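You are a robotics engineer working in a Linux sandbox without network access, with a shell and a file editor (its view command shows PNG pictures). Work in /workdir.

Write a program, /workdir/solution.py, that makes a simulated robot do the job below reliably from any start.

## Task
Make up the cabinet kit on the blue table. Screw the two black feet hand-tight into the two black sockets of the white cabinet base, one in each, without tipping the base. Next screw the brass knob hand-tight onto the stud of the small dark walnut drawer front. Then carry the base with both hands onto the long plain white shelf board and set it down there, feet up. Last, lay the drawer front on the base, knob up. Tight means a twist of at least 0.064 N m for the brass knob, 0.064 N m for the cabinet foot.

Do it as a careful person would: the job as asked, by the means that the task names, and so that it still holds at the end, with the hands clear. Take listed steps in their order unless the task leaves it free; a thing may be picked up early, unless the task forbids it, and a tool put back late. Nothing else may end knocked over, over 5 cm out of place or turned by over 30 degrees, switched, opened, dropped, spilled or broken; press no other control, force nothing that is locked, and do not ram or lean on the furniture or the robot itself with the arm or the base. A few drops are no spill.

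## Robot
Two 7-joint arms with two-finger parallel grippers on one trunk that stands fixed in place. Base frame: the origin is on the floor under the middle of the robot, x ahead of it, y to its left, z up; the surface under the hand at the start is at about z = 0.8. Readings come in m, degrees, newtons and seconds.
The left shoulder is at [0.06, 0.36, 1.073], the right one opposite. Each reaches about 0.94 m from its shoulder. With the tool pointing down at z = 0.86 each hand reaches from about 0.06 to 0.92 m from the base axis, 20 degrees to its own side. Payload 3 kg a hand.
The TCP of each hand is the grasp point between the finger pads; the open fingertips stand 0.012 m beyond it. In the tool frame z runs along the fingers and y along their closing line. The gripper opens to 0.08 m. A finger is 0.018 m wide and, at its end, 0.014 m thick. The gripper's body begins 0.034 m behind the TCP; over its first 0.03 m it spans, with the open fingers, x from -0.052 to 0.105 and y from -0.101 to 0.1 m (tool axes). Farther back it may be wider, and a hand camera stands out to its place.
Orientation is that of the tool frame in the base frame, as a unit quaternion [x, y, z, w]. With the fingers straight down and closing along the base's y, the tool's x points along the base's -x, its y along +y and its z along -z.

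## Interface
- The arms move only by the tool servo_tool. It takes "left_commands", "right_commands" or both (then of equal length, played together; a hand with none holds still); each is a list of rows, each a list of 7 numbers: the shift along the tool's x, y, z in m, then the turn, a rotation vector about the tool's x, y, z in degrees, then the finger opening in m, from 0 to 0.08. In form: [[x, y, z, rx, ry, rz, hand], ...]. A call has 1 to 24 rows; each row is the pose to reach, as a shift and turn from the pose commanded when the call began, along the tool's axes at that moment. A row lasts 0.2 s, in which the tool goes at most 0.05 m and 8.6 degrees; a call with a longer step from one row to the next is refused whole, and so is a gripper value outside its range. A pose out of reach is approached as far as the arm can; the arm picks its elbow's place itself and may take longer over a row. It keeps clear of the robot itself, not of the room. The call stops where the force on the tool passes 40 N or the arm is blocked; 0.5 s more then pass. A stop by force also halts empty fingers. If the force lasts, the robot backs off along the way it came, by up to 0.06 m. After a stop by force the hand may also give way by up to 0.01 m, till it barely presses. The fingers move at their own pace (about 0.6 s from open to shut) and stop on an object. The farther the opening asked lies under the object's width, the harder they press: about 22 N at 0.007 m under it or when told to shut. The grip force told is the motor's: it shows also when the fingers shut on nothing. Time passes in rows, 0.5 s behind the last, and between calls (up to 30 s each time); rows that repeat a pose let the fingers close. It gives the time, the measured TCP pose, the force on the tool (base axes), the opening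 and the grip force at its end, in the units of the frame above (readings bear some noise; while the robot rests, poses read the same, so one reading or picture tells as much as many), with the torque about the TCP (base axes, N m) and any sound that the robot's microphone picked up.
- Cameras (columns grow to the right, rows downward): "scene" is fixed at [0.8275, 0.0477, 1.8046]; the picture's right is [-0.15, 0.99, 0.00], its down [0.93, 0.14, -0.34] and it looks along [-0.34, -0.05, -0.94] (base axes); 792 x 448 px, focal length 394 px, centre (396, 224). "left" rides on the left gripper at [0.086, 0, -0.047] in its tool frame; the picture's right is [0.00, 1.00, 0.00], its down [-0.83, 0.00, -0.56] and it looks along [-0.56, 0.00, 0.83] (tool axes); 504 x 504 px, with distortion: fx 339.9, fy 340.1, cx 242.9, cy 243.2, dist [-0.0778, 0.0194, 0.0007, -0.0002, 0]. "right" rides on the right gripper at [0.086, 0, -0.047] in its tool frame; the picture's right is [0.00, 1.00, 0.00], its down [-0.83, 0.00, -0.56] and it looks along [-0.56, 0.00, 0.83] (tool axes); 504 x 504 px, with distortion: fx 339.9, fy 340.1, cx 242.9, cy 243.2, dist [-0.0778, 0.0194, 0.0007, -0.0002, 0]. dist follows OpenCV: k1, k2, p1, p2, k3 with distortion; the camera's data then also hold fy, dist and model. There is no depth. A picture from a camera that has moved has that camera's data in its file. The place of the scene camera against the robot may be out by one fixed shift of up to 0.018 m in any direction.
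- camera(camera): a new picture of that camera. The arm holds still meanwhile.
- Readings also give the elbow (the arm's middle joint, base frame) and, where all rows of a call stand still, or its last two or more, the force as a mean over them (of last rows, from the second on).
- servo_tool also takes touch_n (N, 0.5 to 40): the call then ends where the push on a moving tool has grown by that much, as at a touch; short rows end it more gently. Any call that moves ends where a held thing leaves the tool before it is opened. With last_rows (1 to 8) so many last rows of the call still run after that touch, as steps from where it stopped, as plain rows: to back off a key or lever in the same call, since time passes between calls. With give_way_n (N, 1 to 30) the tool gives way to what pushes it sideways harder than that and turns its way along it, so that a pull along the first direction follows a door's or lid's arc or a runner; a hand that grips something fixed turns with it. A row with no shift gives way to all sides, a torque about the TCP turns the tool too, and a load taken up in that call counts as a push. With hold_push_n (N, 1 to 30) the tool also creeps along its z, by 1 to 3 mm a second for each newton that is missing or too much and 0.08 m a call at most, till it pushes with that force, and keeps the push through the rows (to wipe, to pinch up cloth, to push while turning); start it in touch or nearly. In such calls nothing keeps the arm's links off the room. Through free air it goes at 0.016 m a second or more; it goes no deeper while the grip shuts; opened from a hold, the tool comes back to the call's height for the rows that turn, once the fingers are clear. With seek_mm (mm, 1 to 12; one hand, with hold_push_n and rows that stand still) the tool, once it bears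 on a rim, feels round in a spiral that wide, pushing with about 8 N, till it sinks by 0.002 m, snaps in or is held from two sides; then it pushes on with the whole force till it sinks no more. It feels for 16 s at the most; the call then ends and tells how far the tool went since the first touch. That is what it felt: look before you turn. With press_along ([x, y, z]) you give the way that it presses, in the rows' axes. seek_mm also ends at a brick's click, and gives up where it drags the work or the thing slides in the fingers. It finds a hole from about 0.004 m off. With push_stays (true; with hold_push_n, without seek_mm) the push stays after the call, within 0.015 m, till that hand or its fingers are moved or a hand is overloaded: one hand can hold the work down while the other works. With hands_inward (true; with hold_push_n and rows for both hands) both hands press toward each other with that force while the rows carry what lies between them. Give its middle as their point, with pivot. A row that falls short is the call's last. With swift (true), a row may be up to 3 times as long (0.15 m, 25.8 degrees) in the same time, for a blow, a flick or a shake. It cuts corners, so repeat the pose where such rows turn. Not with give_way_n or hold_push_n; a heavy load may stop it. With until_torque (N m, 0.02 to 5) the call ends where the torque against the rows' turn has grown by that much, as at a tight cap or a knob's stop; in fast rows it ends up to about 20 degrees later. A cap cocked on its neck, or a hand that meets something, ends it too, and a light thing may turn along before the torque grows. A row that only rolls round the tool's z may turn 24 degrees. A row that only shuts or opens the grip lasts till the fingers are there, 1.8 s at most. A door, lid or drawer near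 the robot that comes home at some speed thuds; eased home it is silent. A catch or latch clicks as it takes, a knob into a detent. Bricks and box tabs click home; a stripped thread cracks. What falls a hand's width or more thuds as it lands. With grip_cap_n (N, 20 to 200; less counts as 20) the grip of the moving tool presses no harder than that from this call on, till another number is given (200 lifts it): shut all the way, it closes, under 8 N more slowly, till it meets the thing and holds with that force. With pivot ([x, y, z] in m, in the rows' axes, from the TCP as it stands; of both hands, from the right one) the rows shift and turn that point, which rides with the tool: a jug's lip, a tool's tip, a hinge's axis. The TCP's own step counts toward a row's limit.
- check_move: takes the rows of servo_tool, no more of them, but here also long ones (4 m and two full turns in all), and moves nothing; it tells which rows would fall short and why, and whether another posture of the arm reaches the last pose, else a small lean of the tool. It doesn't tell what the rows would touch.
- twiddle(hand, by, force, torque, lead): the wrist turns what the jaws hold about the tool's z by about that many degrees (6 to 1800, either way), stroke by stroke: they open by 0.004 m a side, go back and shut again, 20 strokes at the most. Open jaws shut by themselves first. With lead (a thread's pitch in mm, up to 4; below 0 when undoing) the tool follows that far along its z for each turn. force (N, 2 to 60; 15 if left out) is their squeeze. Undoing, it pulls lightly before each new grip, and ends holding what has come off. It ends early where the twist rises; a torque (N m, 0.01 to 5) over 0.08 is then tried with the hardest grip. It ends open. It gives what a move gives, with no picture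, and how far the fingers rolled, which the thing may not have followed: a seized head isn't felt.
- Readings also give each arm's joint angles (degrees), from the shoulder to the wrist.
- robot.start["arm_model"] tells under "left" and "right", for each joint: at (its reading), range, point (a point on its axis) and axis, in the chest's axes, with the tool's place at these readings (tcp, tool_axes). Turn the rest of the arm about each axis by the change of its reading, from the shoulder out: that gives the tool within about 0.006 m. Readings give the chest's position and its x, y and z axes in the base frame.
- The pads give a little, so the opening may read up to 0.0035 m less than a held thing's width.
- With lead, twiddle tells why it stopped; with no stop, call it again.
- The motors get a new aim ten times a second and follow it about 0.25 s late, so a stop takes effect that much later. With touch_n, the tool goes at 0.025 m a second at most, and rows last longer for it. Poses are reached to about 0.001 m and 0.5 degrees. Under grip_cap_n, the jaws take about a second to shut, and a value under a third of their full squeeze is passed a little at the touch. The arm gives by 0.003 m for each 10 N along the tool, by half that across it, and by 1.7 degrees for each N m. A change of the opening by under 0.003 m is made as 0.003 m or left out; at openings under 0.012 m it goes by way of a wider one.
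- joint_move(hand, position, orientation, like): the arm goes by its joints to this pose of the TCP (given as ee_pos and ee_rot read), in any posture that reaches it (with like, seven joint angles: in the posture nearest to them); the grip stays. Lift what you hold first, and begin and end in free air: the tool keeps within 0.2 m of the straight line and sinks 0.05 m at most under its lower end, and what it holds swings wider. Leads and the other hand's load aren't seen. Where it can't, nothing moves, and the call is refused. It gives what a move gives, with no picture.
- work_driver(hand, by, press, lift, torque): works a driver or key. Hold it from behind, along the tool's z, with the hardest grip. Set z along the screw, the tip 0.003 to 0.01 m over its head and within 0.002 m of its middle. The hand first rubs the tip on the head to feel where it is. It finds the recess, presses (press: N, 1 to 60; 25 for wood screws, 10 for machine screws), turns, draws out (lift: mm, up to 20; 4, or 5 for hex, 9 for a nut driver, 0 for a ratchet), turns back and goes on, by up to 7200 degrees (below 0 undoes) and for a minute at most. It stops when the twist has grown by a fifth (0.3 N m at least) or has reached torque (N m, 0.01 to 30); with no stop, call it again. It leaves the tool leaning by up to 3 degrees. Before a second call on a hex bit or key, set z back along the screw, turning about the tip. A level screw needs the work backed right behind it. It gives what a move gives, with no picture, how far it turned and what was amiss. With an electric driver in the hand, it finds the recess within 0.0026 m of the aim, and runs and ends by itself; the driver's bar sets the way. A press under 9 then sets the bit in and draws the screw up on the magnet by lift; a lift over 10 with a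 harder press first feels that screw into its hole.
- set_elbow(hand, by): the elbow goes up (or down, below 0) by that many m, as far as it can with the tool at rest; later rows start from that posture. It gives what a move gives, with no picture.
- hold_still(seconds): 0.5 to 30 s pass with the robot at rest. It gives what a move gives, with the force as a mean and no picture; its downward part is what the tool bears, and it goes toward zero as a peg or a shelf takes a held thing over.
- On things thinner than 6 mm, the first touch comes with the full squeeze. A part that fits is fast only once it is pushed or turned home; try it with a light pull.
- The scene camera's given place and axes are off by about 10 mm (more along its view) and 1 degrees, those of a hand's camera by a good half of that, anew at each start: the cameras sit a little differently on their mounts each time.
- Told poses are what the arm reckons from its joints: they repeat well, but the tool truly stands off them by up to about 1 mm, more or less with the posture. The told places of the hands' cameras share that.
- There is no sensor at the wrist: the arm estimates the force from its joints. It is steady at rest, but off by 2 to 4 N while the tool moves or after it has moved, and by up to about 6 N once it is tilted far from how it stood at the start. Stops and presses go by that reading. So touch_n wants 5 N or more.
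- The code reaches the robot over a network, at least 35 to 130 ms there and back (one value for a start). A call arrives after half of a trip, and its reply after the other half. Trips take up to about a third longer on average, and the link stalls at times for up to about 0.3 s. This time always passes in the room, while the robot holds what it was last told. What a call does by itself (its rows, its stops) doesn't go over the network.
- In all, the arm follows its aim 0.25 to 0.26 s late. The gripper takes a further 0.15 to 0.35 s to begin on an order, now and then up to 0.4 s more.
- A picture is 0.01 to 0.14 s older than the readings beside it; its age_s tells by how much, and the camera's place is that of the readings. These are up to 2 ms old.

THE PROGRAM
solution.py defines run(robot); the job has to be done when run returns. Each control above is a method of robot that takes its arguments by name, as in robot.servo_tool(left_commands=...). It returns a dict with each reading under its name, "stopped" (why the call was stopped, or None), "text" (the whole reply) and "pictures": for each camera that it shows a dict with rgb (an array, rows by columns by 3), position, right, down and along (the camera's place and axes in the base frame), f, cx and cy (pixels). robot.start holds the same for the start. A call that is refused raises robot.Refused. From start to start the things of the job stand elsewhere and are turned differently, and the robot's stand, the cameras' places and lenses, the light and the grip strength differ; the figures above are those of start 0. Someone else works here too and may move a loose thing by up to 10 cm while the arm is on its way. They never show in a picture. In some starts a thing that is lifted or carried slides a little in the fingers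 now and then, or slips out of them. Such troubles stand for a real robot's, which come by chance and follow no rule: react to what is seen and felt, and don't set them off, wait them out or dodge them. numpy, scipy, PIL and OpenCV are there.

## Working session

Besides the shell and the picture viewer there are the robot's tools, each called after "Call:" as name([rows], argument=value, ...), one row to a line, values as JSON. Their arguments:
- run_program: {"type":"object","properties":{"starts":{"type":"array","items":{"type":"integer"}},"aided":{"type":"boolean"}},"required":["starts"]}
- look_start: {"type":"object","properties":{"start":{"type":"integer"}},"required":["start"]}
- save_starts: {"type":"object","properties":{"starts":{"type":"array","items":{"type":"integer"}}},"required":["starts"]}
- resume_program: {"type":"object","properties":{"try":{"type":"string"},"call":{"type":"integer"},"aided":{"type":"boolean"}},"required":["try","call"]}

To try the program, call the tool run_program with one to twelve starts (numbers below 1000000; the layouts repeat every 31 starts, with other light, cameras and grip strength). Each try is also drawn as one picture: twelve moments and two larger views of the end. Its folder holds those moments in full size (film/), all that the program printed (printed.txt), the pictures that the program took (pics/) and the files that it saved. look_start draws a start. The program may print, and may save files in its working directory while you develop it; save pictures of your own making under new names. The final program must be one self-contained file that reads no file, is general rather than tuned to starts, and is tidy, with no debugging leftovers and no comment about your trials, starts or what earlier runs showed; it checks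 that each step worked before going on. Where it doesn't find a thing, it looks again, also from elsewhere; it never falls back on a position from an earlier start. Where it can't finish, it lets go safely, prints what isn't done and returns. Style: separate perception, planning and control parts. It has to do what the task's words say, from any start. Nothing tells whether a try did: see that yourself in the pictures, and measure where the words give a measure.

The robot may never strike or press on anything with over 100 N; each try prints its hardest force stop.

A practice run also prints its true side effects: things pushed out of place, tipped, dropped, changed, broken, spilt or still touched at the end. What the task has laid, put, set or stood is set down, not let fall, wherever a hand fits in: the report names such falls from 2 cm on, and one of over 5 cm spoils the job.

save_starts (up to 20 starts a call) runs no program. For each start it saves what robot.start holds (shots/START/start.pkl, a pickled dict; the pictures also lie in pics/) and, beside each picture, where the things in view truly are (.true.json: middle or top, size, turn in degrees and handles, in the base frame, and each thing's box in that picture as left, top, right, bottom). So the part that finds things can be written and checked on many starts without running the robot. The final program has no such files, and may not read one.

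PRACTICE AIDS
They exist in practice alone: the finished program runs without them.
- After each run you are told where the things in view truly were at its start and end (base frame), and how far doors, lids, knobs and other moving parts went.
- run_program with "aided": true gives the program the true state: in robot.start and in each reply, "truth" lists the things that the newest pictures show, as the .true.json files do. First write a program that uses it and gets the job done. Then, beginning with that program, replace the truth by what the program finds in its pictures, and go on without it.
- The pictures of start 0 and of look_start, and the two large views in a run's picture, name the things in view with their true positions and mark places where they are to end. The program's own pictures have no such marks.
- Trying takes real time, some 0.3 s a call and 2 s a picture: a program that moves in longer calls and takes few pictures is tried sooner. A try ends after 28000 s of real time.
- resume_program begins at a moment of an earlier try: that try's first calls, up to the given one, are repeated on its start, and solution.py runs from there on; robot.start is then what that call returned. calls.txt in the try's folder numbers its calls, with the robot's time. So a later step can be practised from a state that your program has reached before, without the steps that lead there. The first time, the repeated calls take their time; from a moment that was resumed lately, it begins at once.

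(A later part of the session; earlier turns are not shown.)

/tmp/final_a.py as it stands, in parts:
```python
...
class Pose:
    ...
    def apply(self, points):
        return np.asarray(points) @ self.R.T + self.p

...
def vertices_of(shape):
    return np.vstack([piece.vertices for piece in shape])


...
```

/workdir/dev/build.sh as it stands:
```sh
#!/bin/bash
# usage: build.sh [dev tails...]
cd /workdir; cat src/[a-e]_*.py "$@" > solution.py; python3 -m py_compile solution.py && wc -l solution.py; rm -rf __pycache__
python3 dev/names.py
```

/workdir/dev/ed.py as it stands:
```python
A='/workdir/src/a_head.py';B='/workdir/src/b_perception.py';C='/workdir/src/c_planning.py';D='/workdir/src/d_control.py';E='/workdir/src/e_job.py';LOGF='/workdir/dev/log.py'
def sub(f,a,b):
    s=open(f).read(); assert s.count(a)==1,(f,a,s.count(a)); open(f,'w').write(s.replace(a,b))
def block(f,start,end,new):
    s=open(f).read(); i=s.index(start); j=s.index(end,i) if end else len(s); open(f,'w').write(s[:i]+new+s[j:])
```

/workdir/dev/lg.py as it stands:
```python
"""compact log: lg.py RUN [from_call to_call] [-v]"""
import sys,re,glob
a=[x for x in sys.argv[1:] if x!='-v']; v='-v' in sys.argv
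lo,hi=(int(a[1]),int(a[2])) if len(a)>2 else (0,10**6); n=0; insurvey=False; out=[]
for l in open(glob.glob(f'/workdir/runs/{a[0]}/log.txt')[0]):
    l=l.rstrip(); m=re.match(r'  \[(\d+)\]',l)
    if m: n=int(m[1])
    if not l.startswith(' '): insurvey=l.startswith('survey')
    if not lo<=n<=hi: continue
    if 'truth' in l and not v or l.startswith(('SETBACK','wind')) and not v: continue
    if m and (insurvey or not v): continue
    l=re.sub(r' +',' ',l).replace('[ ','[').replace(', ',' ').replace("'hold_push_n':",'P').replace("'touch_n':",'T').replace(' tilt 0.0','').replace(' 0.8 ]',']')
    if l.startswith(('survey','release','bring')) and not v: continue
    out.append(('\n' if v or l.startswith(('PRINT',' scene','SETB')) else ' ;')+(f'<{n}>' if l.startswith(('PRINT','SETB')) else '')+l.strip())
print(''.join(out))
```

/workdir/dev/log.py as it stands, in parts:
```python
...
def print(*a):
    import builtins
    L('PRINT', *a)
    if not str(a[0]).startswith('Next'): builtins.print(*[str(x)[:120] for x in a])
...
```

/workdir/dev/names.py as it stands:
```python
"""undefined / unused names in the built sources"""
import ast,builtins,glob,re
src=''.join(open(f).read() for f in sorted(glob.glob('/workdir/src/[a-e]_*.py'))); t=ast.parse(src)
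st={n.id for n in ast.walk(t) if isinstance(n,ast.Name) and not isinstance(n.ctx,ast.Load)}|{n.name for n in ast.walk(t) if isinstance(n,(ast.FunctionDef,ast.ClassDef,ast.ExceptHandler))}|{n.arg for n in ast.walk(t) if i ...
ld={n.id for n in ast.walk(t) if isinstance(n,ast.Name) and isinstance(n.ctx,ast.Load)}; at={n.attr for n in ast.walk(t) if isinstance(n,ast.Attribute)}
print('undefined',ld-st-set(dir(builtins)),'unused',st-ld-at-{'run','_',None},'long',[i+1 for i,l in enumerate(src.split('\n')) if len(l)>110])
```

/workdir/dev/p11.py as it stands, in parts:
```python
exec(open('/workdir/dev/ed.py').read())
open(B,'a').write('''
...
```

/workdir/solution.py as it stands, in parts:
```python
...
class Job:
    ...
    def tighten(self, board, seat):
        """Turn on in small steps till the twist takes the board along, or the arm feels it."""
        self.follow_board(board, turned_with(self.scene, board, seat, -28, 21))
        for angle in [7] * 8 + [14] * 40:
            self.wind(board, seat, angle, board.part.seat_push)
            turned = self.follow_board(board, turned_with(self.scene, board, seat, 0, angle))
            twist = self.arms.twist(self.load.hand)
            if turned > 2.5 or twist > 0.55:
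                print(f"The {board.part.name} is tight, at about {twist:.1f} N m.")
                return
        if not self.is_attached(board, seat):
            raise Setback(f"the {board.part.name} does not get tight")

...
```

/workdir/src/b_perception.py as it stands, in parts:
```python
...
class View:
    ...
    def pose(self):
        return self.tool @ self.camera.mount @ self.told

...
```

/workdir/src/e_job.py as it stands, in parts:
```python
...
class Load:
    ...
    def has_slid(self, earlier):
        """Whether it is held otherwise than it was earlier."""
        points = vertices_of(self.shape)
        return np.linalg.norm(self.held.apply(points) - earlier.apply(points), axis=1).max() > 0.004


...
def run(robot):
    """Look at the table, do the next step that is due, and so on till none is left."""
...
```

Call:
run_program(starts=[5028,133,2017,111,48,49,201,202], aided=true)

```text
start 5028: the program ran to its end; ended at 453 s after 274 calls; force stops 0; side effects: none; picture: runs/053_start5028/film.png
truly, at the start (base frame, m): upturned cabinet base middle [0.744, -0.122, 0.815], turned 10.0 degrees; walnut drawer front middle [0.853, 0.175, 0.809], turned 53.0 degrees; white cabinet shelf middle [0.4, -0.1, 0.808], turned 90.0 degrees; meter power button middle [0.67, 0.315, 0.836], slid to -0.0 (shut 0.0, open 0.003); brass knob middle [0.7, 0.1, 0.814], turned 90.0 degrees; moisture meter middle [0.641, 0.315, 0.814], turned 90.0 degrees; cabinet foot middle [0.68, -0.3, 0.839], turned 90.0 degrees; cordless driver battery middle [0.688, 0.47, 0.83], turned 90.0 degrees; cordless driver middle [0.58, 0.487, 0.83], turned 90.0 degrees; nail batten middle [0.39, 0.32, 0.819], turned 92.0 degrees; cabinet foot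 middle [0.83, -0.3, 0.839], turned 90.0 degrees
truly, at the end (base frame, m): upturned cabinet base middle [0.401, -0.099, 0.831], turned -90.0 degrees; walnut drawer front middle [0.402, -0.098, 0.843], turned 0.0 degrees; white cabinet shelf middle [0.4, -0.1, 0.808], turned 90.0 degrees; driver direction slider middle [0.561, 0.466, 0.853], slid to 0.01 (shut 0.0, open 0.02); cordless driver middle [0.58, 0.487, 0.83], turned 90.0 degrees; driver trigger middle [0.57, 0.505, 0.83], slid to -0.0 (shut 0.0, open 0.008); first nail middle [0.392, 0.26, 0.854], slid to 0.0 (shut 0.0, open 0.02); nail batten middle [0.39, 0.32, 0.819], turned 92.0 degrees; driver chuck middle [0.525, 0.578, 0.83], turned to -0.0 degrees (shut 0.0, open 360.0); meter power button middle [0.67, 0.315, 0.836], slid to -0.0 (shut 0.0, open 0.003); moisture meter middle [0.641, 0.315, 0.814], turned 90.0 degrees; rubber mallet middle [0.305, 0.51, 0.829], turned -90.0 degrees; cordless driver battery middle [0.688, 0.47, 0.83], turned 90.0 degrees; cabinet foot middle [0.402, -0.189, 0.885], turned -78.0 degrees; brass knob middle [0.402, -0.098, 0.866], turned -123.0 degrees; tape cover middle [0.595, 0.74, 0.857], turned to -0.0 degrees (shut 0.0, open 100.0)
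truly, parts that move: meter power button slides from 0 (shut) to 3 (open) mm: -0 at the start, -0 to -0 on the way, -0 at the end; first nail slides from 0 (shut) to 20 (open) mm: 0 at the start, 0 to 0 on the way, 0 at the end; second nail slides from 0 (shut) to 20 (open) mm: 0 at the start, 0 to 0 on the way, 0 at the end; driver direction slider slides from 0 (shut) to 20 (open) mm: 10 at the start, 10 to 10 on the way, 10 at the end; tape cover turns from 0 (shut) to 100 (open) degrees: -0 at the start, -0 to -0 on the way, -0 at the end; driver trigger slides from 0 (shut) to 8 (open) mm: -0 at the start, -0 to -0 on the way, -0 at the end; printer power button slides from 0 (shut) to 3 (open) mm: -0 at the start, -0 to -0 on the way, -0 at the end; third castor fork turns from 0 (shut) to 360 (open) degrees: 0 at the start, 0 to 0 on the way, 0 at the end
The foot is tight, at about 0.4 N m.
The foot is tight, at about 0.3 N m.
The foot is tight, at about 0.3 N m.
The knob is tight, at about 0.3 N m.
The job is done.

start 133: the program ran to its end; ended at 518 s after 306 calls; force stops 0; side effects: none; picture: runs/053_start133/film.png
truly, at the start (base frame, m): upturned cabinet base middle [0.7, 0.0, 0.815], turned 180.0 degrees; walnut drawer front middle [0.79, 0.268, 0.809], turned -65.0 degrees; white cabinet shelf middle [0.309, -0.002, 0.808], turned 89.0 degrees; cabinet foot middle [0.63, -0.2, 0.839], turned 90.0 degrees; meter power button middle [0.62, 0.415, 0.836], slid to -0.0 (shut 0.0, open 0.003); brass knob middle [0.65, 0.2, 0.814], turned 90.0 degrees; moisture meter middle [0.591, 0.415, 0.814], turned 90.0 degrees; cabinet foot middle [0.78, -0.2, 0.839], turned 90.0 degrees; nail batten middle [0.34, 0.42,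 0.819], turned 92.0 degrees; cordless driver middle [0.53, 0.587, 0.83], turned 90.0 degrees; cordless driver battery middle [0.638, 0.57, 0.83], turned 90.0 degrees; driver trigger middle [0.52, 0.605, 0.83], slid to -0.0 (shut 0.0, open 0.008); rubber mallet middle [0.255, 0.61, 0.829], turned -90.0 degrees
truly, at the end (base frame, m): upturned cabinet base middle [0.307, -0.092, 0.831], turned 89.0 degrees; walnut drawer front middle [0.307, -0.093, 0.843], turned 180.0 degrees; white cabinet shelf middle [0.309, -0.002, 0.808], turned 89.0 degrees; meter power button middle [0.62, 0.415, 0.836], slid to -0.0 (shut 0.0, open 0.003); moisture meter middle [0.591, 0.415, 0.814], turned 90.0 degrees; cordless driver middle [0.53, 0.587, 0.83], turned 90.0 degrees; nail batten middle [0.34, 0.42, 0.819], turned 92.0 degrees; driver trigger middle [0.52, 0.605, 0.83], slid to -0.0 (shut 0.0, open 0.008); cordless driver battery middle [0.638, 0.57, 0.83], turned 90.0 degrees; fence lock lever middle [0.512, -0.715, 0.852], turned to -0.0 degrees (shut 0.0, open 70.0); cabinet foot middle [0.306, -0.182, 0.885], turned -152.0 degrees; driver chuck middle [0.475, 0.678, 0.83], turned to -0.0 degrees (shut 0.0, open 360.0); table fence middle [0.535, -0.711, 0.82], slid to 0.0 (shut 0.0, open 0.42); brass knob middle [0.307, -0.093, 0.866], turned 172.0 degrees
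truly, parts that move: meter power button slides from 0 (shut) to 3 (open) mm: -0 at the start, -0 to -0 on the way, -0 at the end; driver trigger slides from 0 (shut) to 8 (open) mm: -0 at the start, -0 to -0 on the way, -0 at the end; first nail slides from 0 (shut) to 20 (open) mm: 0 at the start, 0 to 0 on the way, 0 at the end; driver chuck turns from 0 (shut) to 360 (open) degrees: -0 at the start, -0 to -0 on the way, -0 at the end; third castor fork turns from 0 (shut) to 360 (open) degrees: 0 at the start, 0 to 0 on the way, 0 at the end; third castor wheel turns from 0 (shut) to 360 (open) degrees: -0 at the start, -0 to -0 on the way, -0 at the end; second castor fork turns from 0 (shut) to 360 (open) degrees: 0 at the start, 0 to 0 on the way, 0 at the end; fence lock lever turns from 0 (shut) to 70 (open) degrees: -0 at the start, -0 to -0 on the way, -0 at the end
The foot is tight, at about 0.6 N m.
The foot is tight, at about 0.7 N m.
Setback: stopped in row 4 (right hand): the held thing left the tool; the commanded pose is now the measured one
The foot is tight, at about 0.4 N m.
The knob is tight, at about 0.4 N m.
The job is done.

start 2017: the program ran to its end; ended at 453 s after 275 calls; force stops 0; side effects: none; picture: runs/053_start2017/film.png
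truly, at the start (base frame, m): upturned cabinet base middle [0.741, 0.007, 0.815], turned -3.0 degrees; walnut drawer front middle [0.858, 0.284, 0.809], turned 29.0 degrees; white cabinet shelf middle [0.379, -0.123, 0.808], turned 81.0 degrees; cabinet foot middle [0.68, -0.2, 0.839], turned 90.0 degrees; brass knob middle [0.7, 0.2, 0.814], turned 90.0 degrees; meter power button middle [0.67, 0.415, 0.836], slid to -0.0 (shut 0.0, open 0.003); nail batten middle [0.39, 0.42, 0.819], turned 92.0 degrees; moisture meter middle [0.641, 0.415, 0.814], turned 90.0 degrees; cabinet foot middle [0.83, -0.2, 0.839], turned 90.0 degrees; driver direction slider middle [0.561, 0.566, 0.853], slid to 0.01 (shut 0.0, open 0.02); cordless driver middle [0.58, 0.587, 0.83], turned 90.0 degrees; rubber mallet middle [0.305, 0.61, 0.829], turned -90.0 degrees; driver trigger middle [0.57, 0.605, 0.83], slid to -0.0 (shut 0.0, open 0.008); cordless driver battery middle [0.688, 0.57, 0.83], turned 90.0 degrees
truly, at the end (base frame, m): upturned cabinet base middle [0.379, -0.122, 0.831], turned -98.0 degrees; walnut drawer front middle [0.378, -0.124, 0.843], turned -9.0 degrees; white cabinet shelf middle [0.379, -0.123, 0.808], turned 81.0 degrees; nail batten middle [0.39, 0.42, 0.819], turned 92.0 degrees; meter power button middle [0.67, 0.415, 0.836], slid to -0.0 (shut 0.0, open 0.003); moisture meter middle [0.641, 0.415, 0.814], turned 90.0 degrees; cordless driver middle [0.58, 0.587, 0.83], turned 90.0 degrees; cabinet foot middle [0.366, -0.211, 0.885], turned -85.0 degrees; rubber mallet middle [0.305, 0.61, 0.829], turned -90.0 degrees; cordless driver battery middle [0.688, 0.57, 0.83], turned 90.0 degrees; fence lock lever middle [0.563, -0.715, 0.852],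 turned to -0.0 degrees (shut 0.0, open 70.0); table fence middle [0.585, -0.711, 0.82], slid to 0.0 (shut 0.0, open 0.42); brass knob middle [0.378, -0.124, 0.866], turned -100.0 degrees
truly, parts that move: meter power button slides from 0 (shut) to 3 (open) mm: -0 at the start, -0 to -0 on the way, -0 at the end; driver direction slider slides from 0 (shut) to 20 (open) mm: 10 at the start, 10 to 10 on the way, 10 at the end; driver trigger slides from 0 (shut) to 8 (open) mm: -0 at the start, -0 to -0 on the way, -0 at the end; first nail slides from 0 (shut) to 20 (open) mm: 0 at the start, 0 to 0 on the way, 0 at the end; driver chuck turns from 0 (shut) to 360 (open) degrees: -0 at the start, -0 to -0 on the way, -0 at the end; third castor fork turns from 0 (shut) to 360 (open) degrees: 0 at the start, 0 to 0 on the way, 0 at the end; third castor wheel turns from 0 (shut) to 360 (open) degrees: -0 at the start, -0 to -0 on the way, -0 at the end; fence lock lever turns from 0 (shut) to 70 (open) degrees: -0 at the start, -0 to -0 on the way, -0 at the end
The foot is tight, at about 0.6 N m.
The foot is tight, at about 0.3 N m.
The foot is tight, at about 0.3 N m.
The knob is tight, at about 0.2 N m.
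The job is done.

start 111: the program ran to its end; ended at 448 s after 271 calls; force stops 0; side effects: none; picture: runs/053_start111/film.png
truly, at the start (base frame, m): upturned cabinet base middle [0.75, -0.05, 0.815], turned -180.0 degrees; walnut drawer front middle [0.813, 0.198, 0.809], turned 101.0 degrees; white cabinet shelf middle [0.4, -0.05, 0.808], turned 90.0 degrees; cabinet foot middle [0.68, -0.25, 0.839], turned 90.0 degrees; brass knob middle [0.7, 0.15, 0.814], turned 90.0 degrees; meter power button middle [0.67, 0.365, 0.836], slid to -0.0 (shut 0.0, open 0.003); moisture meter middle [0.641, 0.365, 0.814], turned 90.0 degrees; cabinet foot middle [0.83, -0.25, 0.839], turned 90.0 degrees; nail batten middle [0.39, 0.37, 0.819], turned 92.0 degrees
truly, at the end (base frame, m): upturned cabinet base middle [0.401, -0.05, 0.831], turned 90.0 degrees; walnut drawer front middle [0.404, -0.049, 0.843], turned 0.0 degrees; white cabinet shelf middle [0.4, -0.05, 0.808], turned 90.0 degrees; first nail middle [0.392, 0.31, 0.854], slid to 0.0 (shut 0.0, open 0.02); nail batten middle [0.39, 0.37, 0.819], turned 92.0 degrees; cordless driver middle [0.58, 0.537, 0.83], turned 90.0 degrees; meter power button middle [0.67, 0.365, 0.836], slid to -0.0 (shut 0.0, open 0.003); moisture meter middle [0.641, 0.365, 0.814], turned 90.0 degrees; cordless driver battery middle [0.688, 0.52, 0.83], turned 90.0 degrees; cabinet foot middle [0.402, -0.14, 0.885], turned -83.0 degrees; cabinet foot middle [0.401, 0.04, 0.885], turned -162.0 degrees; table fence middle [0.585, -0.761, 0.82], slid to 0.0 (shut 0.0, open 0.42)
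truly, parts that move: meter power button slides from 0 (shut) to 3 (open) mm: -0 at the start, -0 to -0 on the way, -0 at the end; first nail slides from 0 (shut) to 20 (open) mm: 0 at the start, 0 to 0 on the way, 0 at the end; second nail slides from 0 (shut) to 20 (open) mm: 0 at the start, 0 to 0 on the way, 0 at the end; third castor fork turns from 0 (shut) to 360 (open) degrees: 0 at the start, 0 to 0 on the way, 0 at the end; third castor wheel turns from 0 (shut) to 360 (open) degrees: -0 at the start, -0 to -0 on the way, -0 at the end; second castor fork turns from 0 (shut) to 360 (open) degrees: 0 at the start, 0 to 0 on the way, 0 at the end; second castor wheel turns from 0 (shut) to 360 (open) degrees: -0 at the start, -0 to -0 on the way, -0 at the end; table fence slides from 0 (shut) to 420 (open) mm: 0 at the start, 0 to 0 on the way, 0 at the end
The foot is tight, at about 0.5 N m.
The foot is tight, at about 0.6 N m.
The foot is tight, at about 0.4 N m.
The knob is tight, at about 0.3 N m.
The job is done.

start 48: the program ran to its end; ended at 419 s after 250 calls; force stops 0; side effects: none; picture: runs/053_start48/film.png
truly, at the start (base frame, m): upturned cabinet base middle [0.7, -0.1, 0.815], turned -180.0 degrees; walnut drawer front middle [0.731, 0.182, 0.809], turned 87.0 degrees; white cabinet shelf middle [0.35, -0.1, 0.808], turned 90.0 degrees; brass knob middle [0.65, 0.1, 0.814], turned 90.0 degrees; meter power button middle [0.62, 0.315, 0.836], slid to -0.0 (shut 0.0, open 0.003); moisture meter middle [0.591, 0.315, 0.814], turned 90.0 degrees; cabinet foot middle [0.63, -0.3, 0.839], turned 90.0 degrees; nail batten middle [0.34, 0.32, 0.819], turned 92.0 degrees; cordless driver battery middle [0.638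, 0.47, 0.83], turned 90.0 degrees; cordless driver middle [0.53, 0.487, 0.83], turned 90.0 degrees; cabinet foot middle [0.78, -0.3, 0.839], turned 90.0 degrees
truly, at the end (base frame, m): upturned cabinet base middle [0.349, -0.1, 0.831], turned 91.0 degrees; walnut drawer front middle [0.35, -0.1, 0.843], turned 1.0 degrees; white cabinet shelf middle [0.35, -0.1, 0.808], turned 90.0 degrees; driver direction slider middle [0.511, 0.466, 0.853], slid to 0.01 (shut 0.0, open 0.02); cordless driver middle [0.53, 0.487, 0.83], turned 90.0 degrees; driver trigger middle [0.52, 0.505, 0.83], slid to -0.0 (shut 0.0, open 0.008); meter power button middle [0.62, 0.315, 0.836], slid to -0.0 (shut 0.0, open 0.003); cordless driver battery middle [0.638, 0.47, 0.83], turned 90.0 degrees; moisture meter middle [0.591, 0.315, 0.814], turned 90.0 degrees; nail batten middle [0.34, 0.32, 0.819], turned 92.0 degrees; cabinet foot middle [0.35, -0.19, 0.885], turned -89.0 degrees; rubber mallet middle [0.255, 0.51, 0.829], turned -90.0 degrees; printer power button middle [0.62, 0.712, 0.848], slid to -0.0 (shut 0.0, open 0.003); brass knob middle [0.35, -0.1, 0.866], turned -158.0 degrees; hammer middle [0.38, 0.62, 0.816], turned 90.0 degrees; label printer middle [0.585, 0.778, 0.827], turned 90.0 degrees
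truly, parts that move: meter power button slides from 0 (shut) to 3 (open) mm: -0 at the start, -0 to -0 on the way, -0 at the end; first nail slides from 0 (shut) to 20 (open) mm: 0 at the start, 0 to 0 on the way, 0 at the end; second nail slides from 0 (shut) to 20 (open) mm: 0 at the start, 0 to 0 on the way, 0 at the end; driver direction slider slides from 0 (shut) to 20 (open) mm: 10 at the start, 10 to 10 on the way, 10 at the end; driver trigger slides from 0 (shut) to 8 (open) mm: -0 at the start, -0 to -0 on the way, -0 at the end; driver chuck turns from 0 (shut) to 360 (open) degrees: -0 at the start, -0 to -0 on the way, -0 at the end; printer power button slides from 0 (shut) to 3 (open) mm: -0 at the start, -0 to -0 on the way, -0 at the end; tape cover turns from 0 (shut) to 100 (open) degrees: -0 at the start, -0 to -0 on the way, -0 at the end
The foot is tight, at about 0.5 N m.
The foot is tight, at about 0.7 N m.
The foot is tight, at about 0.2 N m.
The knob is tight, at about 0.2 N m.
The job is done.

start 49: the program ran to its end; ended at 467 s after 276 calls; force stops 0; side effects: none; picture: runs/053_start49/film.png
truly, at the start (base frame, m): upturned cabinet base middle [0.75, -0.05, 0.815], turned -180.0 degrees; walnut drawer front middle [0.813, 0.198, 0.809], turned 101.0 degrees; white cabinet shelf middle [0.4, -0.05, 0.808], turned 90.0 degrees; cabinet foot middle [0.68, -0.25, 0.839], turned 90.0 degrees; first nail middle [0.392, 0.31, 0.854], slid to 0.0 (shut 0.0, open 0.02); brass knob middle [0.7, 0.15, 0.814], turned 90.0 degrees; nail batten middle [0.39, 0.37, 0.819], turned 92.0 degrees; cabinet foot middle [0.83, -0.25, 0.839], turned 90.0 degrees; meter power button middle [0.67, 0.365, 0.836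], slid to -0.0 (shut 0.0, open 0.003); moisture meter middle [0.641, 0.365, 0.814], turned 90.0 degrees; cordless driver middle [0.58, 0.537, 0.83], turned 90.0 degrees; cordless driver battery middle [0.688, 0.52, 0.83], turned 90.0 degrees
truly, at the end (base frame, m): upturned cabinet base middle [0.401, -0.051, 0.831], turned 91.0 degrees; walnut drawer front middle [0.403, -0.052, 0.843], turned 1.0 degrees; white cabinet shelf middle [0.4, -0.05, 0.808], turned 90.0 degrees; second nail middle [0.388, 0.43, 0.854], slid to 0.0 (shut 0.0, open 0.02); first nail middle [0.392, 0.31, 0.854], slid to 0.0 (shut 0.0, open 0.02); nail batten middle [0.39, 0.37, 0.819], turned 92.0 degrees; cordless driver middle [0.58, 0.537, 0.83], turned 90.0 degrees; meter power button middle [0.67, 0.365, 0.836], slid to -0.0 (shut 0.0, open 0.003); moisture meter middle [0.641, 0.365, 0.814], turned 90.0 degrees; cordless driver battery middle [0.688, 0.52, 0.83], turned 90.0 degrees; cabinet foot middle [0.402, -0.141, 0.885], turned -75.0 degrees; cabinet foot middle [0.4, 0.039, 0.885], turned -162.0 degrees; table fence middle [0.585, -0.761, 0.82], slid to 0.0 (shut 0.0, open 0.42)
truly, parts that move: first nail slides from 0 (shut) to 20 (open) mm: 0 at the start, 0 to 0 on the way, 0 at the end; meter power button slides from 0 (shut) to 3 (open) mm: -0 at the start, -0 to -0 on the way, -0 at the end; second nail slides from 0 (shut) to 20 (open) mm: 0 at the start, 0 to 0 on the way, 0 at the end; third castor fork turns from 0 (shut) to 360 (open) degrees: 0 at the start, 0 to 0 on the way, 0 at the end; third castor wheel turns from 0 (shut) to 360 (open) degrees: -0 at the start, -0 to -0 on the way, -0 at the end; second castor fork turns from 0 (shut) to 360 (open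) degrees: 0 at the start, 0 to 0 on the way, 0 at the end; second castor wheel turns from 0 (shut) to 360 (open) degrees: -0 at the start, -0 to -0 on the way, -0 at the end; table fence slides from 0 (shut) to 420 (open) mm: 0 at the start, 0 to 0 on the way, 0 at the end
The foot is tight, at about 0.5 N m.
The foot is tight, at about 0.2 N m.
The foot is tight, at about 0.4 N m.
The knob is tight, at about 0.4 N m.
The job is done.

start 201: the program ran to its end; ended at 644 s after 381 calls; force stops 0; side effects: none; picture: runs/053_start201/film.png
truly, at the start (base frame, m): upturned cabinet base middle [0.7, -0.1, 0.815], turned -180.0 degrees; walnut drawer front middle [0.765, 0.216, 0.809], turned 84.0 degrees; white cabinet shelf middle [0.36, -0.139, 0.808], turned 92.0 degrees; meter power button middle [0.62, 0.315, 0.836], slid to -0.0 (shut 0.0, open 0.003); brass knob middle [0.65, 0.1, 0.814], turned 90.0 degrees; moisture meter middle [0.591, 0.315, 0.814], turned 90.0 degrees; cabinet foot middle [0.63, -0.3, 0.839], turned 90.0 degrees; driver direction slider middle [0.511, 0.466, 0.853], slid to 0.01 (shut 0.0, open 0.02); cordless driver middle [0.53, 0.487, 0.83], turned 90.0 degrees; cordless driver battery middle [0.638, 0.47, 0.83], turned 90.0 degrees; driver trigger middle [0.52, 0.505, 0.83], slid to -0.0 (shut 0.0, open 0.008); cabinet foot middle [0.78, -0.3, 0.839], turned 90.0 degrees; rubber mallet middle [0.255, 0.51, 0.829], turned -90.0 degrees; driver chuck middle [0.475, 0.578, 0.83], turned to -0.0 degrees (shut 0.0, open 360.0)
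truly, at the end (base frame, m): upturned cabinet base middle [0.361, -0.139, 0.831], turned 93.0 degrees; walnut drawer front middle [0.361, -0.141, 0.843], turned 3.0 degrees; white cabinet shelf middle [0.36, -0.139, 0.808], turned 92.0 degrees; driver direction slider middle [0.511, 0.466, 0.853], slid to 0.01 (shut 0.0, open 0.02); cordless driver middle [0.53, 0.487, 0.83], turned 90.0 degrees; driver trigger middle [0.52, 0.505, 0.83], slid to -0.0 (shut 0.0, open 0.008); meter power button middle [0.62, 0.315, 0.836], slid to -0.0 (shut 0.0, open 0.003); cordless driver battery middle [0.638, 0.47, 0.83], turned 90.0 degrees; moisture meter middle [0.591, 0.315, 0.814], turned 90.0 degrees; cabinet foot middle [0.365, -0.229, 0.885], turned -79.0 degrees; nail batten middle [0.34, 0.32, 0.819], turned 92.0 degrees; rubber mallet middle [0.255, 0.51, 0.829], turned -90.0 degrees; brass knob middle [0.361, -0.141, 0.866], turned -149.0 degrees; printer power button middle [0.62, 0.712, 0.848], slid to -0.0 (shut 0.0, open 0.003); tape cover middle [0.545, 0.74, 0.857], turned to -0.0 degrees (shut 0.0, open 100.0); hammer middle [0.38, 0.62, 0.816], turned 90.0 degrees
truly, parts that move: meter power button slides from 0 (shut) to 3 (open) mm: -0 at the start, -0 to -0 on the way, -0 at the end; driver direction slider slides from 0 (shut) to 20 (open) mm: 10 at the start, 10 to 10 on the way, 10 at the end; driver trigger slides from 0 (shut) to 8 (open) mm: -0 at the start, -0 to -0 on the way, -0 at the end; driver chuck turns from 0 (shut) to 360 (open) degrees: -0 at the start, -0 to -0 on the way, -0 at the end; first nail slides from 0 (shut) to 20 (open) mm: 0 at the start, 0 to 0 on the way, 0 at the end; second nail slides from 0 (shut) to 20 (open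) mm: 0 at the start, 0 to 0 on the way, 0 at the end; printer power button slides from 0 (shut) to 3 (open) mm: -0 at the start, -0 to -0 on the way, -0 at the end; tape cover turns from 0 (shut) to 100 (open) degrees: -0 at the start, -0 to -0 on the way, -0 at the end
Setback: stopped in row 4 (right hand): the held thing left the tool; the commanded pose is now the measured one
Setback: stopped in row 4 (right hand): the held thing left the tool; the commanded pose is now the measured one
Setback: the foot is not where it was
The foot is tight, at about 0.7 N m.
The foot is tight, at about 0.3 N m.
The foot is tight, at about 0.6 N m.
The knob is tight, at about 0.2 N m.
The job is done.

start 202: the program ran to its end; ended at 412 s after 250 calls; force stops 0; side effects: none; picture: runs/053_start202/film.png
truly, at the start (base frame, m): upturned cabinet base middle [0.75, -0.1, 0.815], turned 180.0 degrees; walnut drawer front middle [0.807, 0.181, 0.809], turned -98.0 degrees; white cabinet shelf middle [0.386, -0.138, 0.808], turned 79.0 degrees; brass knob middle [0.7, 0.1, 0.814], turned 90.0 degrees; meter power button middle [0.67, 0.315, 0.836], slid to -0.0 (shut 0.0, open 0.003); moisture meter middle [0.641, 0.315, 0.814], turned 90.0 degrees; cabinet foot middle [0.68, -0.3, 0.839], turned 90.0 degrees; nail batten middle [0.39, 0.32, 0.819], turned 92.0 degrees; cordless driver battery middle [0.688, 0.47, 0.83], turned 90.0 degrees; cordless driver middle [0.58, 0.487, 0.83], turned 90.0 degrees; cabinet foot middle [0.83, -0.3, 0.839], turned 90.0 degrees
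truly, at the end (base frame, m): upturned cabinet base middle [0.386, -0.137, 0.831], turned 80.0 degrees; walnut drawer front middle [0.386, -0.138, 0.843], turned 170.0 degrees; white cabinet shelf middle [0.386, -0.138, 0.808], turned 79.0 degrees; driver direction slider middle [0.561, 0.466, 0.853], slid to 0.01 (shut 0.0, open 0.02); cordless driver middle [0.58, 0.487, 0.83], turned 90.0 degrees; driver trigger middle [0.57, 0.505, 0.83], slid to -0.0 (shut 0.0, open 0.008); first nail middle [0.392, 0.26, 0.854], slid to 0.0 (shut 0.0, open 0.02); nail batten middle [0.39, 0.32, 0.819], turned 92.0 degrees; driver chuck middle [0.525, 0.578, 0.83], turned to -0.0 degrees (shut 0.0, open 360.0); meter power button middle [0.67, 0.315, 0.836], slid to -0.0 (shut 0.0, open 0.003); cabinet foot middle [0.37, -0.226, 0.885], turned -81.0 degrees; moisture meter middle [0.641, 0.315, 0.814], turned 90.0 degrees; rubber mallet middle [0.305, 0.51, 0.829], turned -90.0 degrees; cordless driver battery middle [0.688, 0.47, 0.83], turned 90.0 degrees; brass knob middle [0.386, -0.138, 0.866], turned -153.0 degrees; hammer middle [0.43, 0.62, 0.816], turned 90.0 degrees
truly, parts that move: meter power button slides from 0 (shut) to 3 (open) mm: -0 at the start, -0 to -0 on the way, -0 at the end; first nail slides from 0 (shut) to 20 (open) mm: 0 at the start, 0 to 0 on the way, 0 at the end; second nail slides from 0 (shut) to 20 (open) mm: 0 at the start, 0 to 0 on the way, 0 at the end; driver direction slider slides from 0 (shut) to 20 (open) mm: 10 at the start, 10 to 10 on the way, 10 at the end; driver trigger slides from 0 (shut) to 8 (open) mm: -0 at the start, -0 to -0 on the way, -0 at the end; driver chuck turns from 0 (shut) to 360 (open) degrees: -0 at the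 start, -0 to -0 on the way, -0 at the end; third castor fork turns from 0 (shut) to 360 (open) degrees: 0 at the start, 0 to 0 on the way, 0 at the end; third castor wheel turns from 0 (shut) to 360 (open) degrees: -0 at the start, -0 to -0 on the way, -0 at the end
The foot is tight, at about 0.6 N m.
The foot is tight, at about 0.6 N m.
The foot is tight, at about 0.5 N m.
The knob is tight, at about 0.4 N m.
The job is done.
```

```bash
cd /workdir && dev/build.sh && python3 dev/st.py 053 | sed 's/the commanded pose is now//g' | cut -c1-1100; python3 dev/lg.py 053_start201 0 130 | cut -c1-700
```

```text
1884 solution.py
undefined set() unused {'__matmul__', '__init__', '__post_init__'} long []
053_start111 t4.9 0 0 5 SWING -12 4! t5.0 -0 0 7 DRAG t0.2 t3.1 2 0 5 CARRY MOVE_ t0.3 | min foot 0.56 like 0.84  
053_start133 t4.4 -0 1! SWING -5 5! <88 Setback: stopped in row 4 (right hand): the held thing left the tool; > STAND t-0.6 held[-4.6,1.4,12.0]/0.4 t4.1 0 0 7 t4.3 IS_AT -1 True 3 0 4 CARRY MOVE_ t-0.4 | min foot 0.58 front 0.72 like 0.86  
053_start201 <18 Setback: stopped in row 4 (right hand): the held thing left the tool; > STAND t-0.8 <67 Setback: stopped in row 4 (right hand): the held thing left the tool; > STAND <82 AGAIN FAILED foot 0.34 [-28. -31.   1.]> <82 Setback: the foot is not where it was> STAND t-0.1 t13.3 IS_AT -0 False held[-8.4,0.8,14.1]/1.0 t3.8 -0 1! SWING -6 6 t4.2 0 0! held[-1.2,0.6,0.0]/1.5 held[0.6,-0.2,0.0]/1.5 held[0.4,-0.0,-0.0]/1.4 held[-0.7,0.6,0.0]/1.6 t3.1 5 0 1 4 CARRY MOVE_ t-0.3 | min foot 0.55 front 0.73 like 0.7  
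053_start2017 held[0.2,0.2,0.0]/1.3 held[-0.1,0.0,-0.0]/1.4 t4.3 0 1 2 2! SWING -10 5 t4.6 1 0 7 DRAG t-0.3 t2.9 2 -0 0 5 CARRY MOVE_ t-0.1 | min foot 0.62 like 0.85  
053_start202 t5.8 IS_AT -1 True 0 0! SWING -6 6 held[1.7,-0.1,-0.0]/1.7 t4.5 0 -0 7 t3.5 2 -0 6 CARRY MOVE_ t-0.1 | min foot 0.59 like 0.87  
053_start48 t4.7 0 0 6 SWING -14 6! t4.7 0 0 7 t3.2 2 -0 1 6 CARRY MOVE_ t-0.0 | min foot 0.59 like 0.87 tilt 1
053_start49 t4.3 -0 1 5 SWING -4 6 t4.5 -0 -0 6 DRAG t-0.4 held[0.1,0.6,0.0]/1.8 t3.3 3 0 4 CARRY MOVE_ t0.4 | min foot 0.54 like 0.87 tilt 1
053_start5028 t4.5 -0 1 7 SWING -6 6 held[2.1,-0.3,0.0]/2.5 held[-2.6,-0.2,-0.0]/0.7 t4.4 -0 2 6 DRAG t-0.0 t3.6 2 0 4 CARRY MOVE_ t0.2 | min foot 0.63 like 0.88 tilt 1

scene [] 6.2 s | shelf [0.361 -0.1392] 92.5 | base [0.7004 -0.101] 0.1 | drawer front [0.7639 0.2161] 84.4 | foot [0.6308 -0.3001] tilt 0 like 0.90 | foot [0.7798 -0.3] tilt 0 like 0.88 | knob [0.6504 0.0996] tilt 0 like 0.91
<9>PRINT Next: screw in a foot of the base. ;fit_part base ;take right foot ;again foot 0.96 dz -0.7 err [-0.1 0.1] ;mate base 1 ;again foot 0.98 dz -0.7 ;held [0.9 0.6 0. ] tilt 0.6 err [1. -0.2 -0.7] 0 ;route_to 0.0 ;again foot 1.0 dz -0.9 ;held [-0.7 -0.5 -0. ] tilt 0.2 err [-0.3 -0.4 0.2] 0
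<18>PRINT Setback: stopped in row 4 (right hand): the held thing left the tool; the commanded pose is now the measured one ;let_go ;route_to
scene [] 4.4 s | shelf [0.3608 -0.139] 92.5 | base [0.7002 -0.1008] 0.0 | drawer front [0.7637 0.2161] 84.5 | foot [0.7798 -0.2998] tilt 0 like 0.88 | foot [0.653 -0.3948 0.814 ] tilt 79 like 0.88 | knob [0.6503 0.0996] tilt 0 like 0.92
<31>PRINT Next: screw in a foot of the base. ;fit_part base ;stand_up foot ;take right foot ;again foot 0.87 dz -0.3 err [10.8 -37.1] -32.4 ;route_to ;set_down ;touch -0.8
scene [] 4.8 s | shelf [0.3609 -0.1391] 92.5 | base [0.7002 -0.1009] 0.0 | drawer front [0.7638 0.216] 84.4 | foot [0.6525 -0.4039] tilt 0 like 0.89 | foot [0.7801 -0.2998] tilt 0 like 0.88 | knob [0.6502 0.0995] tilt 0 like 0.92
<48>PRINT Next: screw in a foot of the base. ;fit_part base ;take right foot ;again foot 0.88 dz -1.0 err [-0.5 -0.2] ;mate base 1 ;again foot 0.76 dz -1.2 ;held [0.2 0.6 -0. ] tilt 0.3 err [0.1 -0.7 0.1] 0 ;route_to 0.0 ;again foot 0.78 dz -1.0 ;held [-0.1 -0.4 0. ] tilt 0.4 err [0.3 -0.1 -0.4] 0 ;again foot 0.95 dz -1.3 ;held [0.6 0.1 0. ] tilt 0.5 err [0.6 -0.9 0. ] 0 ;again foot 0.95 dz -1.0 ;held [-0.4 0.2 0. ] tilt 0.6 err [0.8 -0.9 -0.2] 1 ;route_to 0.0 ;again foot 0.98 dz -1.3 ;held [-0. 0.1 -0. ] tilt 0.4 err [0.3 -0.4 0.3] 0 ;route_to 0.0 ;again foot 1.0 dz -1.1 ;held [0.2 -0.3 0. ] tilt 0.4 err [0.3 0.4 -0.4] 0 ;route_to 0.0 ;again foot 0.98 dz -0.9 ;held [-0.4 0.1 -0. ] tilt 0.5 
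<67>PRINT Setback: stopped in row 4 (right hand): the held thing left the tool; the commanded pose is now the measured one ;let_go ;route_to
scene [] 5.8 s | shelf [0.3608 -0.1392] 92.5 | base [0.7002 -0.1011] 0.1 | drawer front [0.7638 0.2161] 84.4 | foot [0.7798 -0.3] tilt 0 like 0.88 | foot [0.572 -0.1214 0.832 ] tilt 79 like 0.70 | knob [0.6504 0.0996] tilt 0 like 0.92
<80>PRINT Next: screw in a foot of the base. ;fit_part base ;stand_up foot ;take right foot ;AGAIN FAILED foot 0.34 [-28. -31. 1.]
<82>PRINT Setback: the foot is not where it was ;let_go
scene [] 14.8 s | shelf [0.3605 -0.1394] 92.5 | base [0.7002 -0.1009] 0.1 | drawer front [0.764 0.2161] 84.4 | foot [0.7808 -0.2999] tilt 0 like 0.91 | foot [0.5721 -0.121 0.832 ] tilt 79 like 0.71 | knob [0.6502 0.0995] tilt 0 like 0.93
<100>PRINT Next: screw in a foot of the base. ;fit_part base ;stand_up foot ;take right foot ;again foot 0.75 dz 0.9 err [-13.1 36.2] -19.6 ;route_to ;set_down ;touch -0.1
scene [] 5.6 s | shelf [0.3608 -0.1392] 92.5 | base [0.7002 -0.1009] 0.1 | drawer front [0.7637 0.2161] 84.5 | foot [0.6062 -0.2859] tilt 0 like 0.90 | foot [0.7796 -0.2998] tilt 0 like 0.88 | knob [0.6503 0.0997] tilt 0 like 0.92
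<119>PRINT Next: screw in a foot of the base. ;fit_part base ;take right foot ;again foot 0.96 dz -0.7 err [-0.5 -0.2] ;mate base 1 ;again foot 1.0 dz -1.3 ;held [-0.2 0.3 -0. ] tilt 0.1 err [0.7 -0.3 -0.2] 0 ;route_to 0.0 ;again foot 1.0 dz -1.2 ;held [0.2 0.1 0. ] tilt 0.1 err [0.8 -0.6 0.2] 0 ;route_to 0.0 ;again foot 0.98 dz -1.0 ;held [-0.3 0.1 -0. ] tilt 0.1 err [-0.2 -0.6 -0.1] 0 ;route_to 0.0
```

```bash
cd /workdir && python3 - <<'EOF'
exec(open('/workdir/dev/ed.py').read())
sub(E,'''        """Whether it is held otherwise than it was earlier."""
        points = vertices_of(self.shape)
        return np.linalg.norm(self.held.apply(points) - earlier.apply(points), axis=1).max() > 0.004
''','''        """Whether it takes up other room in the hand than it did earlier."""
        now, then = (pose.apply(vertices_of(self.shape)) for pose in (self.held, earlier))
        return max(np.abs(end(now, axis=0) - end(then, axis=0)).max() for end in (np.min, np.max)) > 0.004
''')
EOF
dev/build.sh; for r in 053_start201 053_start133; do python3 dev/lg.py $r 119 150 -v | grep -v "shot\|again\|truth\|route_to" | cut -c1-130 | sed 's/roll.*F/F/' | grep -n "" | sed -n '1,60p' | grep -B7 -A9 "touch 13\|-4.6 1.4"; echo; done; grep -l "held \[ *-[0-9.]* *[-0-9.]* *1[345]\." runs/*/log.txt
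```

```text
1884 solution.py
undefined set() unused {'__matmul__', '__post_init__', '__init__'} long []
27:[140] t 249.6 3 r [0.5794 -0.1212 0.9126] F [-0.8 -0.4 -0.3] Tz 0.04 w 0.0555
28:held [-0. -0.5 -0. ] tilt 0.6 err [0.5 -1. 0. ] 1
29:[142] t 250.7 1 r [0.5796 -0.1221 0.9143] F [-1.5 -0.6 -1.5] Tz 0.01 w 0.0555
30:held [-0.8 -0. 0. ] tilt 0.5 err [0. -0.4 0.7] 1
31:seat err [0.5 -0. -0. ] by board [0.5 0.3 -0. ]
32:[144] t 252.3 4 r [0.6113 -0.0989 0.9149] F [-0.1 -1.3 0.8] Tz -0.05 w 0.0543
33:[145] t 253.6 11 {T 6} r [0.6114 -0.0991 0.9149] F [-1.3 -1.9 2.2] Tz -0.11 w 0.054 TOUCH
34:touch 13.3
35:is_attached base 1
36:[146] t 255.1 5 r [0.6 -0.1033 0.9149] F [-2.3 -0.5 0.2] Tz -0.01 w 0.054
37:turned -0.1 Tz -0.01
38:-> False
39:[148] t 256.2 2 r [0.6003 -0.1035 0.9256] F [-1.7 0.1 0.1] Tz -0.11 w 0.054
40:held [-8.4 0.8 14.1] tilt 1.0 err [1. -0.6 -1.1] 0
41:bring
42:[150] t 257.7 3 r [0.587 -0.1156 0.9269] F [-1.2 -0.1 -1.3] Tz -0.02 w 0.054

7:[122] t 230.0 11 {T 10} r [0.6291 -0.2604 0.8723] F [0.2 -2.4 1.5] Tz 0.34 w 0.08
8:[123] t 231.7 1 r [0.6291 -0.2604 0.8724] F [0.6 -2.8 1.2] Tz 0.32 w 0.056
9:mate base 0
10:[124] t 232.7 2 r [0.6292 -0.2606 0.8833] F [1.6 -1.4 -0.9] Tz -0.01 w 0.056
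11:held [-0.5 0.1 -0. ] tilt 0.8 err [-0.3 -0.2 -0.1] 1
12:bring
13:[126] t 234.4 4 r [0.6379 -0.2243 0.8841] F [-0.7 -3.2 -0.1] Tz 0.07 w 0.0548
14:held [-4.6 1.4 12. ] tilt 0.4 err [-0.6 -1.2 -0.3] 0
15:[128] t 236.2 5 r [0.6474 -0.1916 0.9128] F [-1.1 -1.3 -0.5] Tz 0.11 w 0.0546
16:held [0.5 -0.2 0. ] tilt 0.5 err [-0.3 -1.1 -0.6] 0
17:[130] t 237.9 4 r [0.6601 -0.1471 0.9251] F [-1.7 -1.8 -1.0] Tz 0.23 w 0.0546
18:held [-0.6 -0.1 -0. ] tilt 0.4 err [-0.4 -1.3 -0.3] 0
19:[132] t 239.6 4 r [0.6658 -0.1188 0.926] F [-0.1 -2.4 1.1] Tz 0.15 w 0.0546
20:held [0.2 0.3 -0. ] tilt 0.4 err [-0.6 -1.3 -0.4] 0
21:[134] t 241.1 3 r [0.6685 -0.1084 0.9256] F [0.1 -0.7 1.2] Tz 0.12 w 0.0546
22:held [-0.1 0. 0. ] tilt 0.4 err [-0.1 -1.4 0.2] 0
23:[136] t 242.6 3 r [0.6687 -0.1086 0.9252] F [-1.2 -1.0 2.1] Tz 0.15 w 0.0546

runs/021_start0/log.txt
runs/029_start83/log.txt
runs/030_start13/log.txt
runs/030_start9/log.txt
runs/035_start122/log.txt
runs/053_start201/log.txt
```

```bash
cd /workdir && python3 - <<'EOF'
import glob,re,numpy as np
free={'l':[],'r':[]}; by=[]
for f in sorted(glob.glob('runs/03[56]*/log.txt')+glob.glob('runs/04[17]*/log.txt')+glob.glob('runs/053*/log.txt')):
    st=''; run=[]
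    for l in open(f):
        if l.startswith(('mate','tighten','release','swing')): 
            st=l.split()[0]
            if st in('mate','swing'): run=[]
        m=re.search(r"hold_push_n': 5\} ([lr]) .*Tz (\S+)",l)
        if m and st=='mate': run.append((m[1],float(m[2])))
        m=re.match(r'    turned (\S+) Tz (\S+)',l)
        if m: last=(float(m[1]),float(m[2]))
        if l.startswith('PRINT The') and 'tight' in l and run:
            for h,t in run[:3]: free[h].append(t)
            if last[0]<=2.5: by.append(round(last[1]-max(t for _,t in run[:3]),2))
for h in free: print(h,len(free[h]),'free-running reading min/median/max',min(free[h]),np.median(free[h]),max(free[h]))
print('decided by torque alone: rise over free running',sorted(by))
EOF
```

```text
l 27 free-running reading min/median/max -0.17 -0.01 0.14
r 54 free-running reading min/median/max -0.26 -0.015 0.2
decided by torque alone: rise over free running [0.41, 0.46, 0.53, 0.55, 0.59]
```

```bash
cd /workdir && python3 - <<'EOF'
exec(open('/workdir/dev/ed.py').read())
sub(E,'''                print(f"The {board.part.name} is tight, at about {twist:.1f} N m.")
''','''                sign = f"the {board.name} turns along" if turned > 2.5 else f"the arm feels {twist:.1f} N m"
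                print(f"The {board.part.name} is tight: {sign}.")
''')
EOF
dev/build.sh && md5sum solution.py && cp solution.py /tmp/final_b.py && rm -rf /tmp/src_final_b && cp -r src /tmp/src_final_b && grep -n "truth\|pickle\|open(" solution.py; ls runs | sed 's/.*start//' | sort -n | uniq | awk '$1>155' | tr '\n' ' '
```

```text
1885 solution.py
undefined set() unused {'__matmul__', '__post_init__', '__init__'} long []
710d0005e05ed474ef73ed0ac2e48e92  solution.py
201 202 1024 2017 3010 4004 5028 6021 7014 8008 9002 10028 11021 
```

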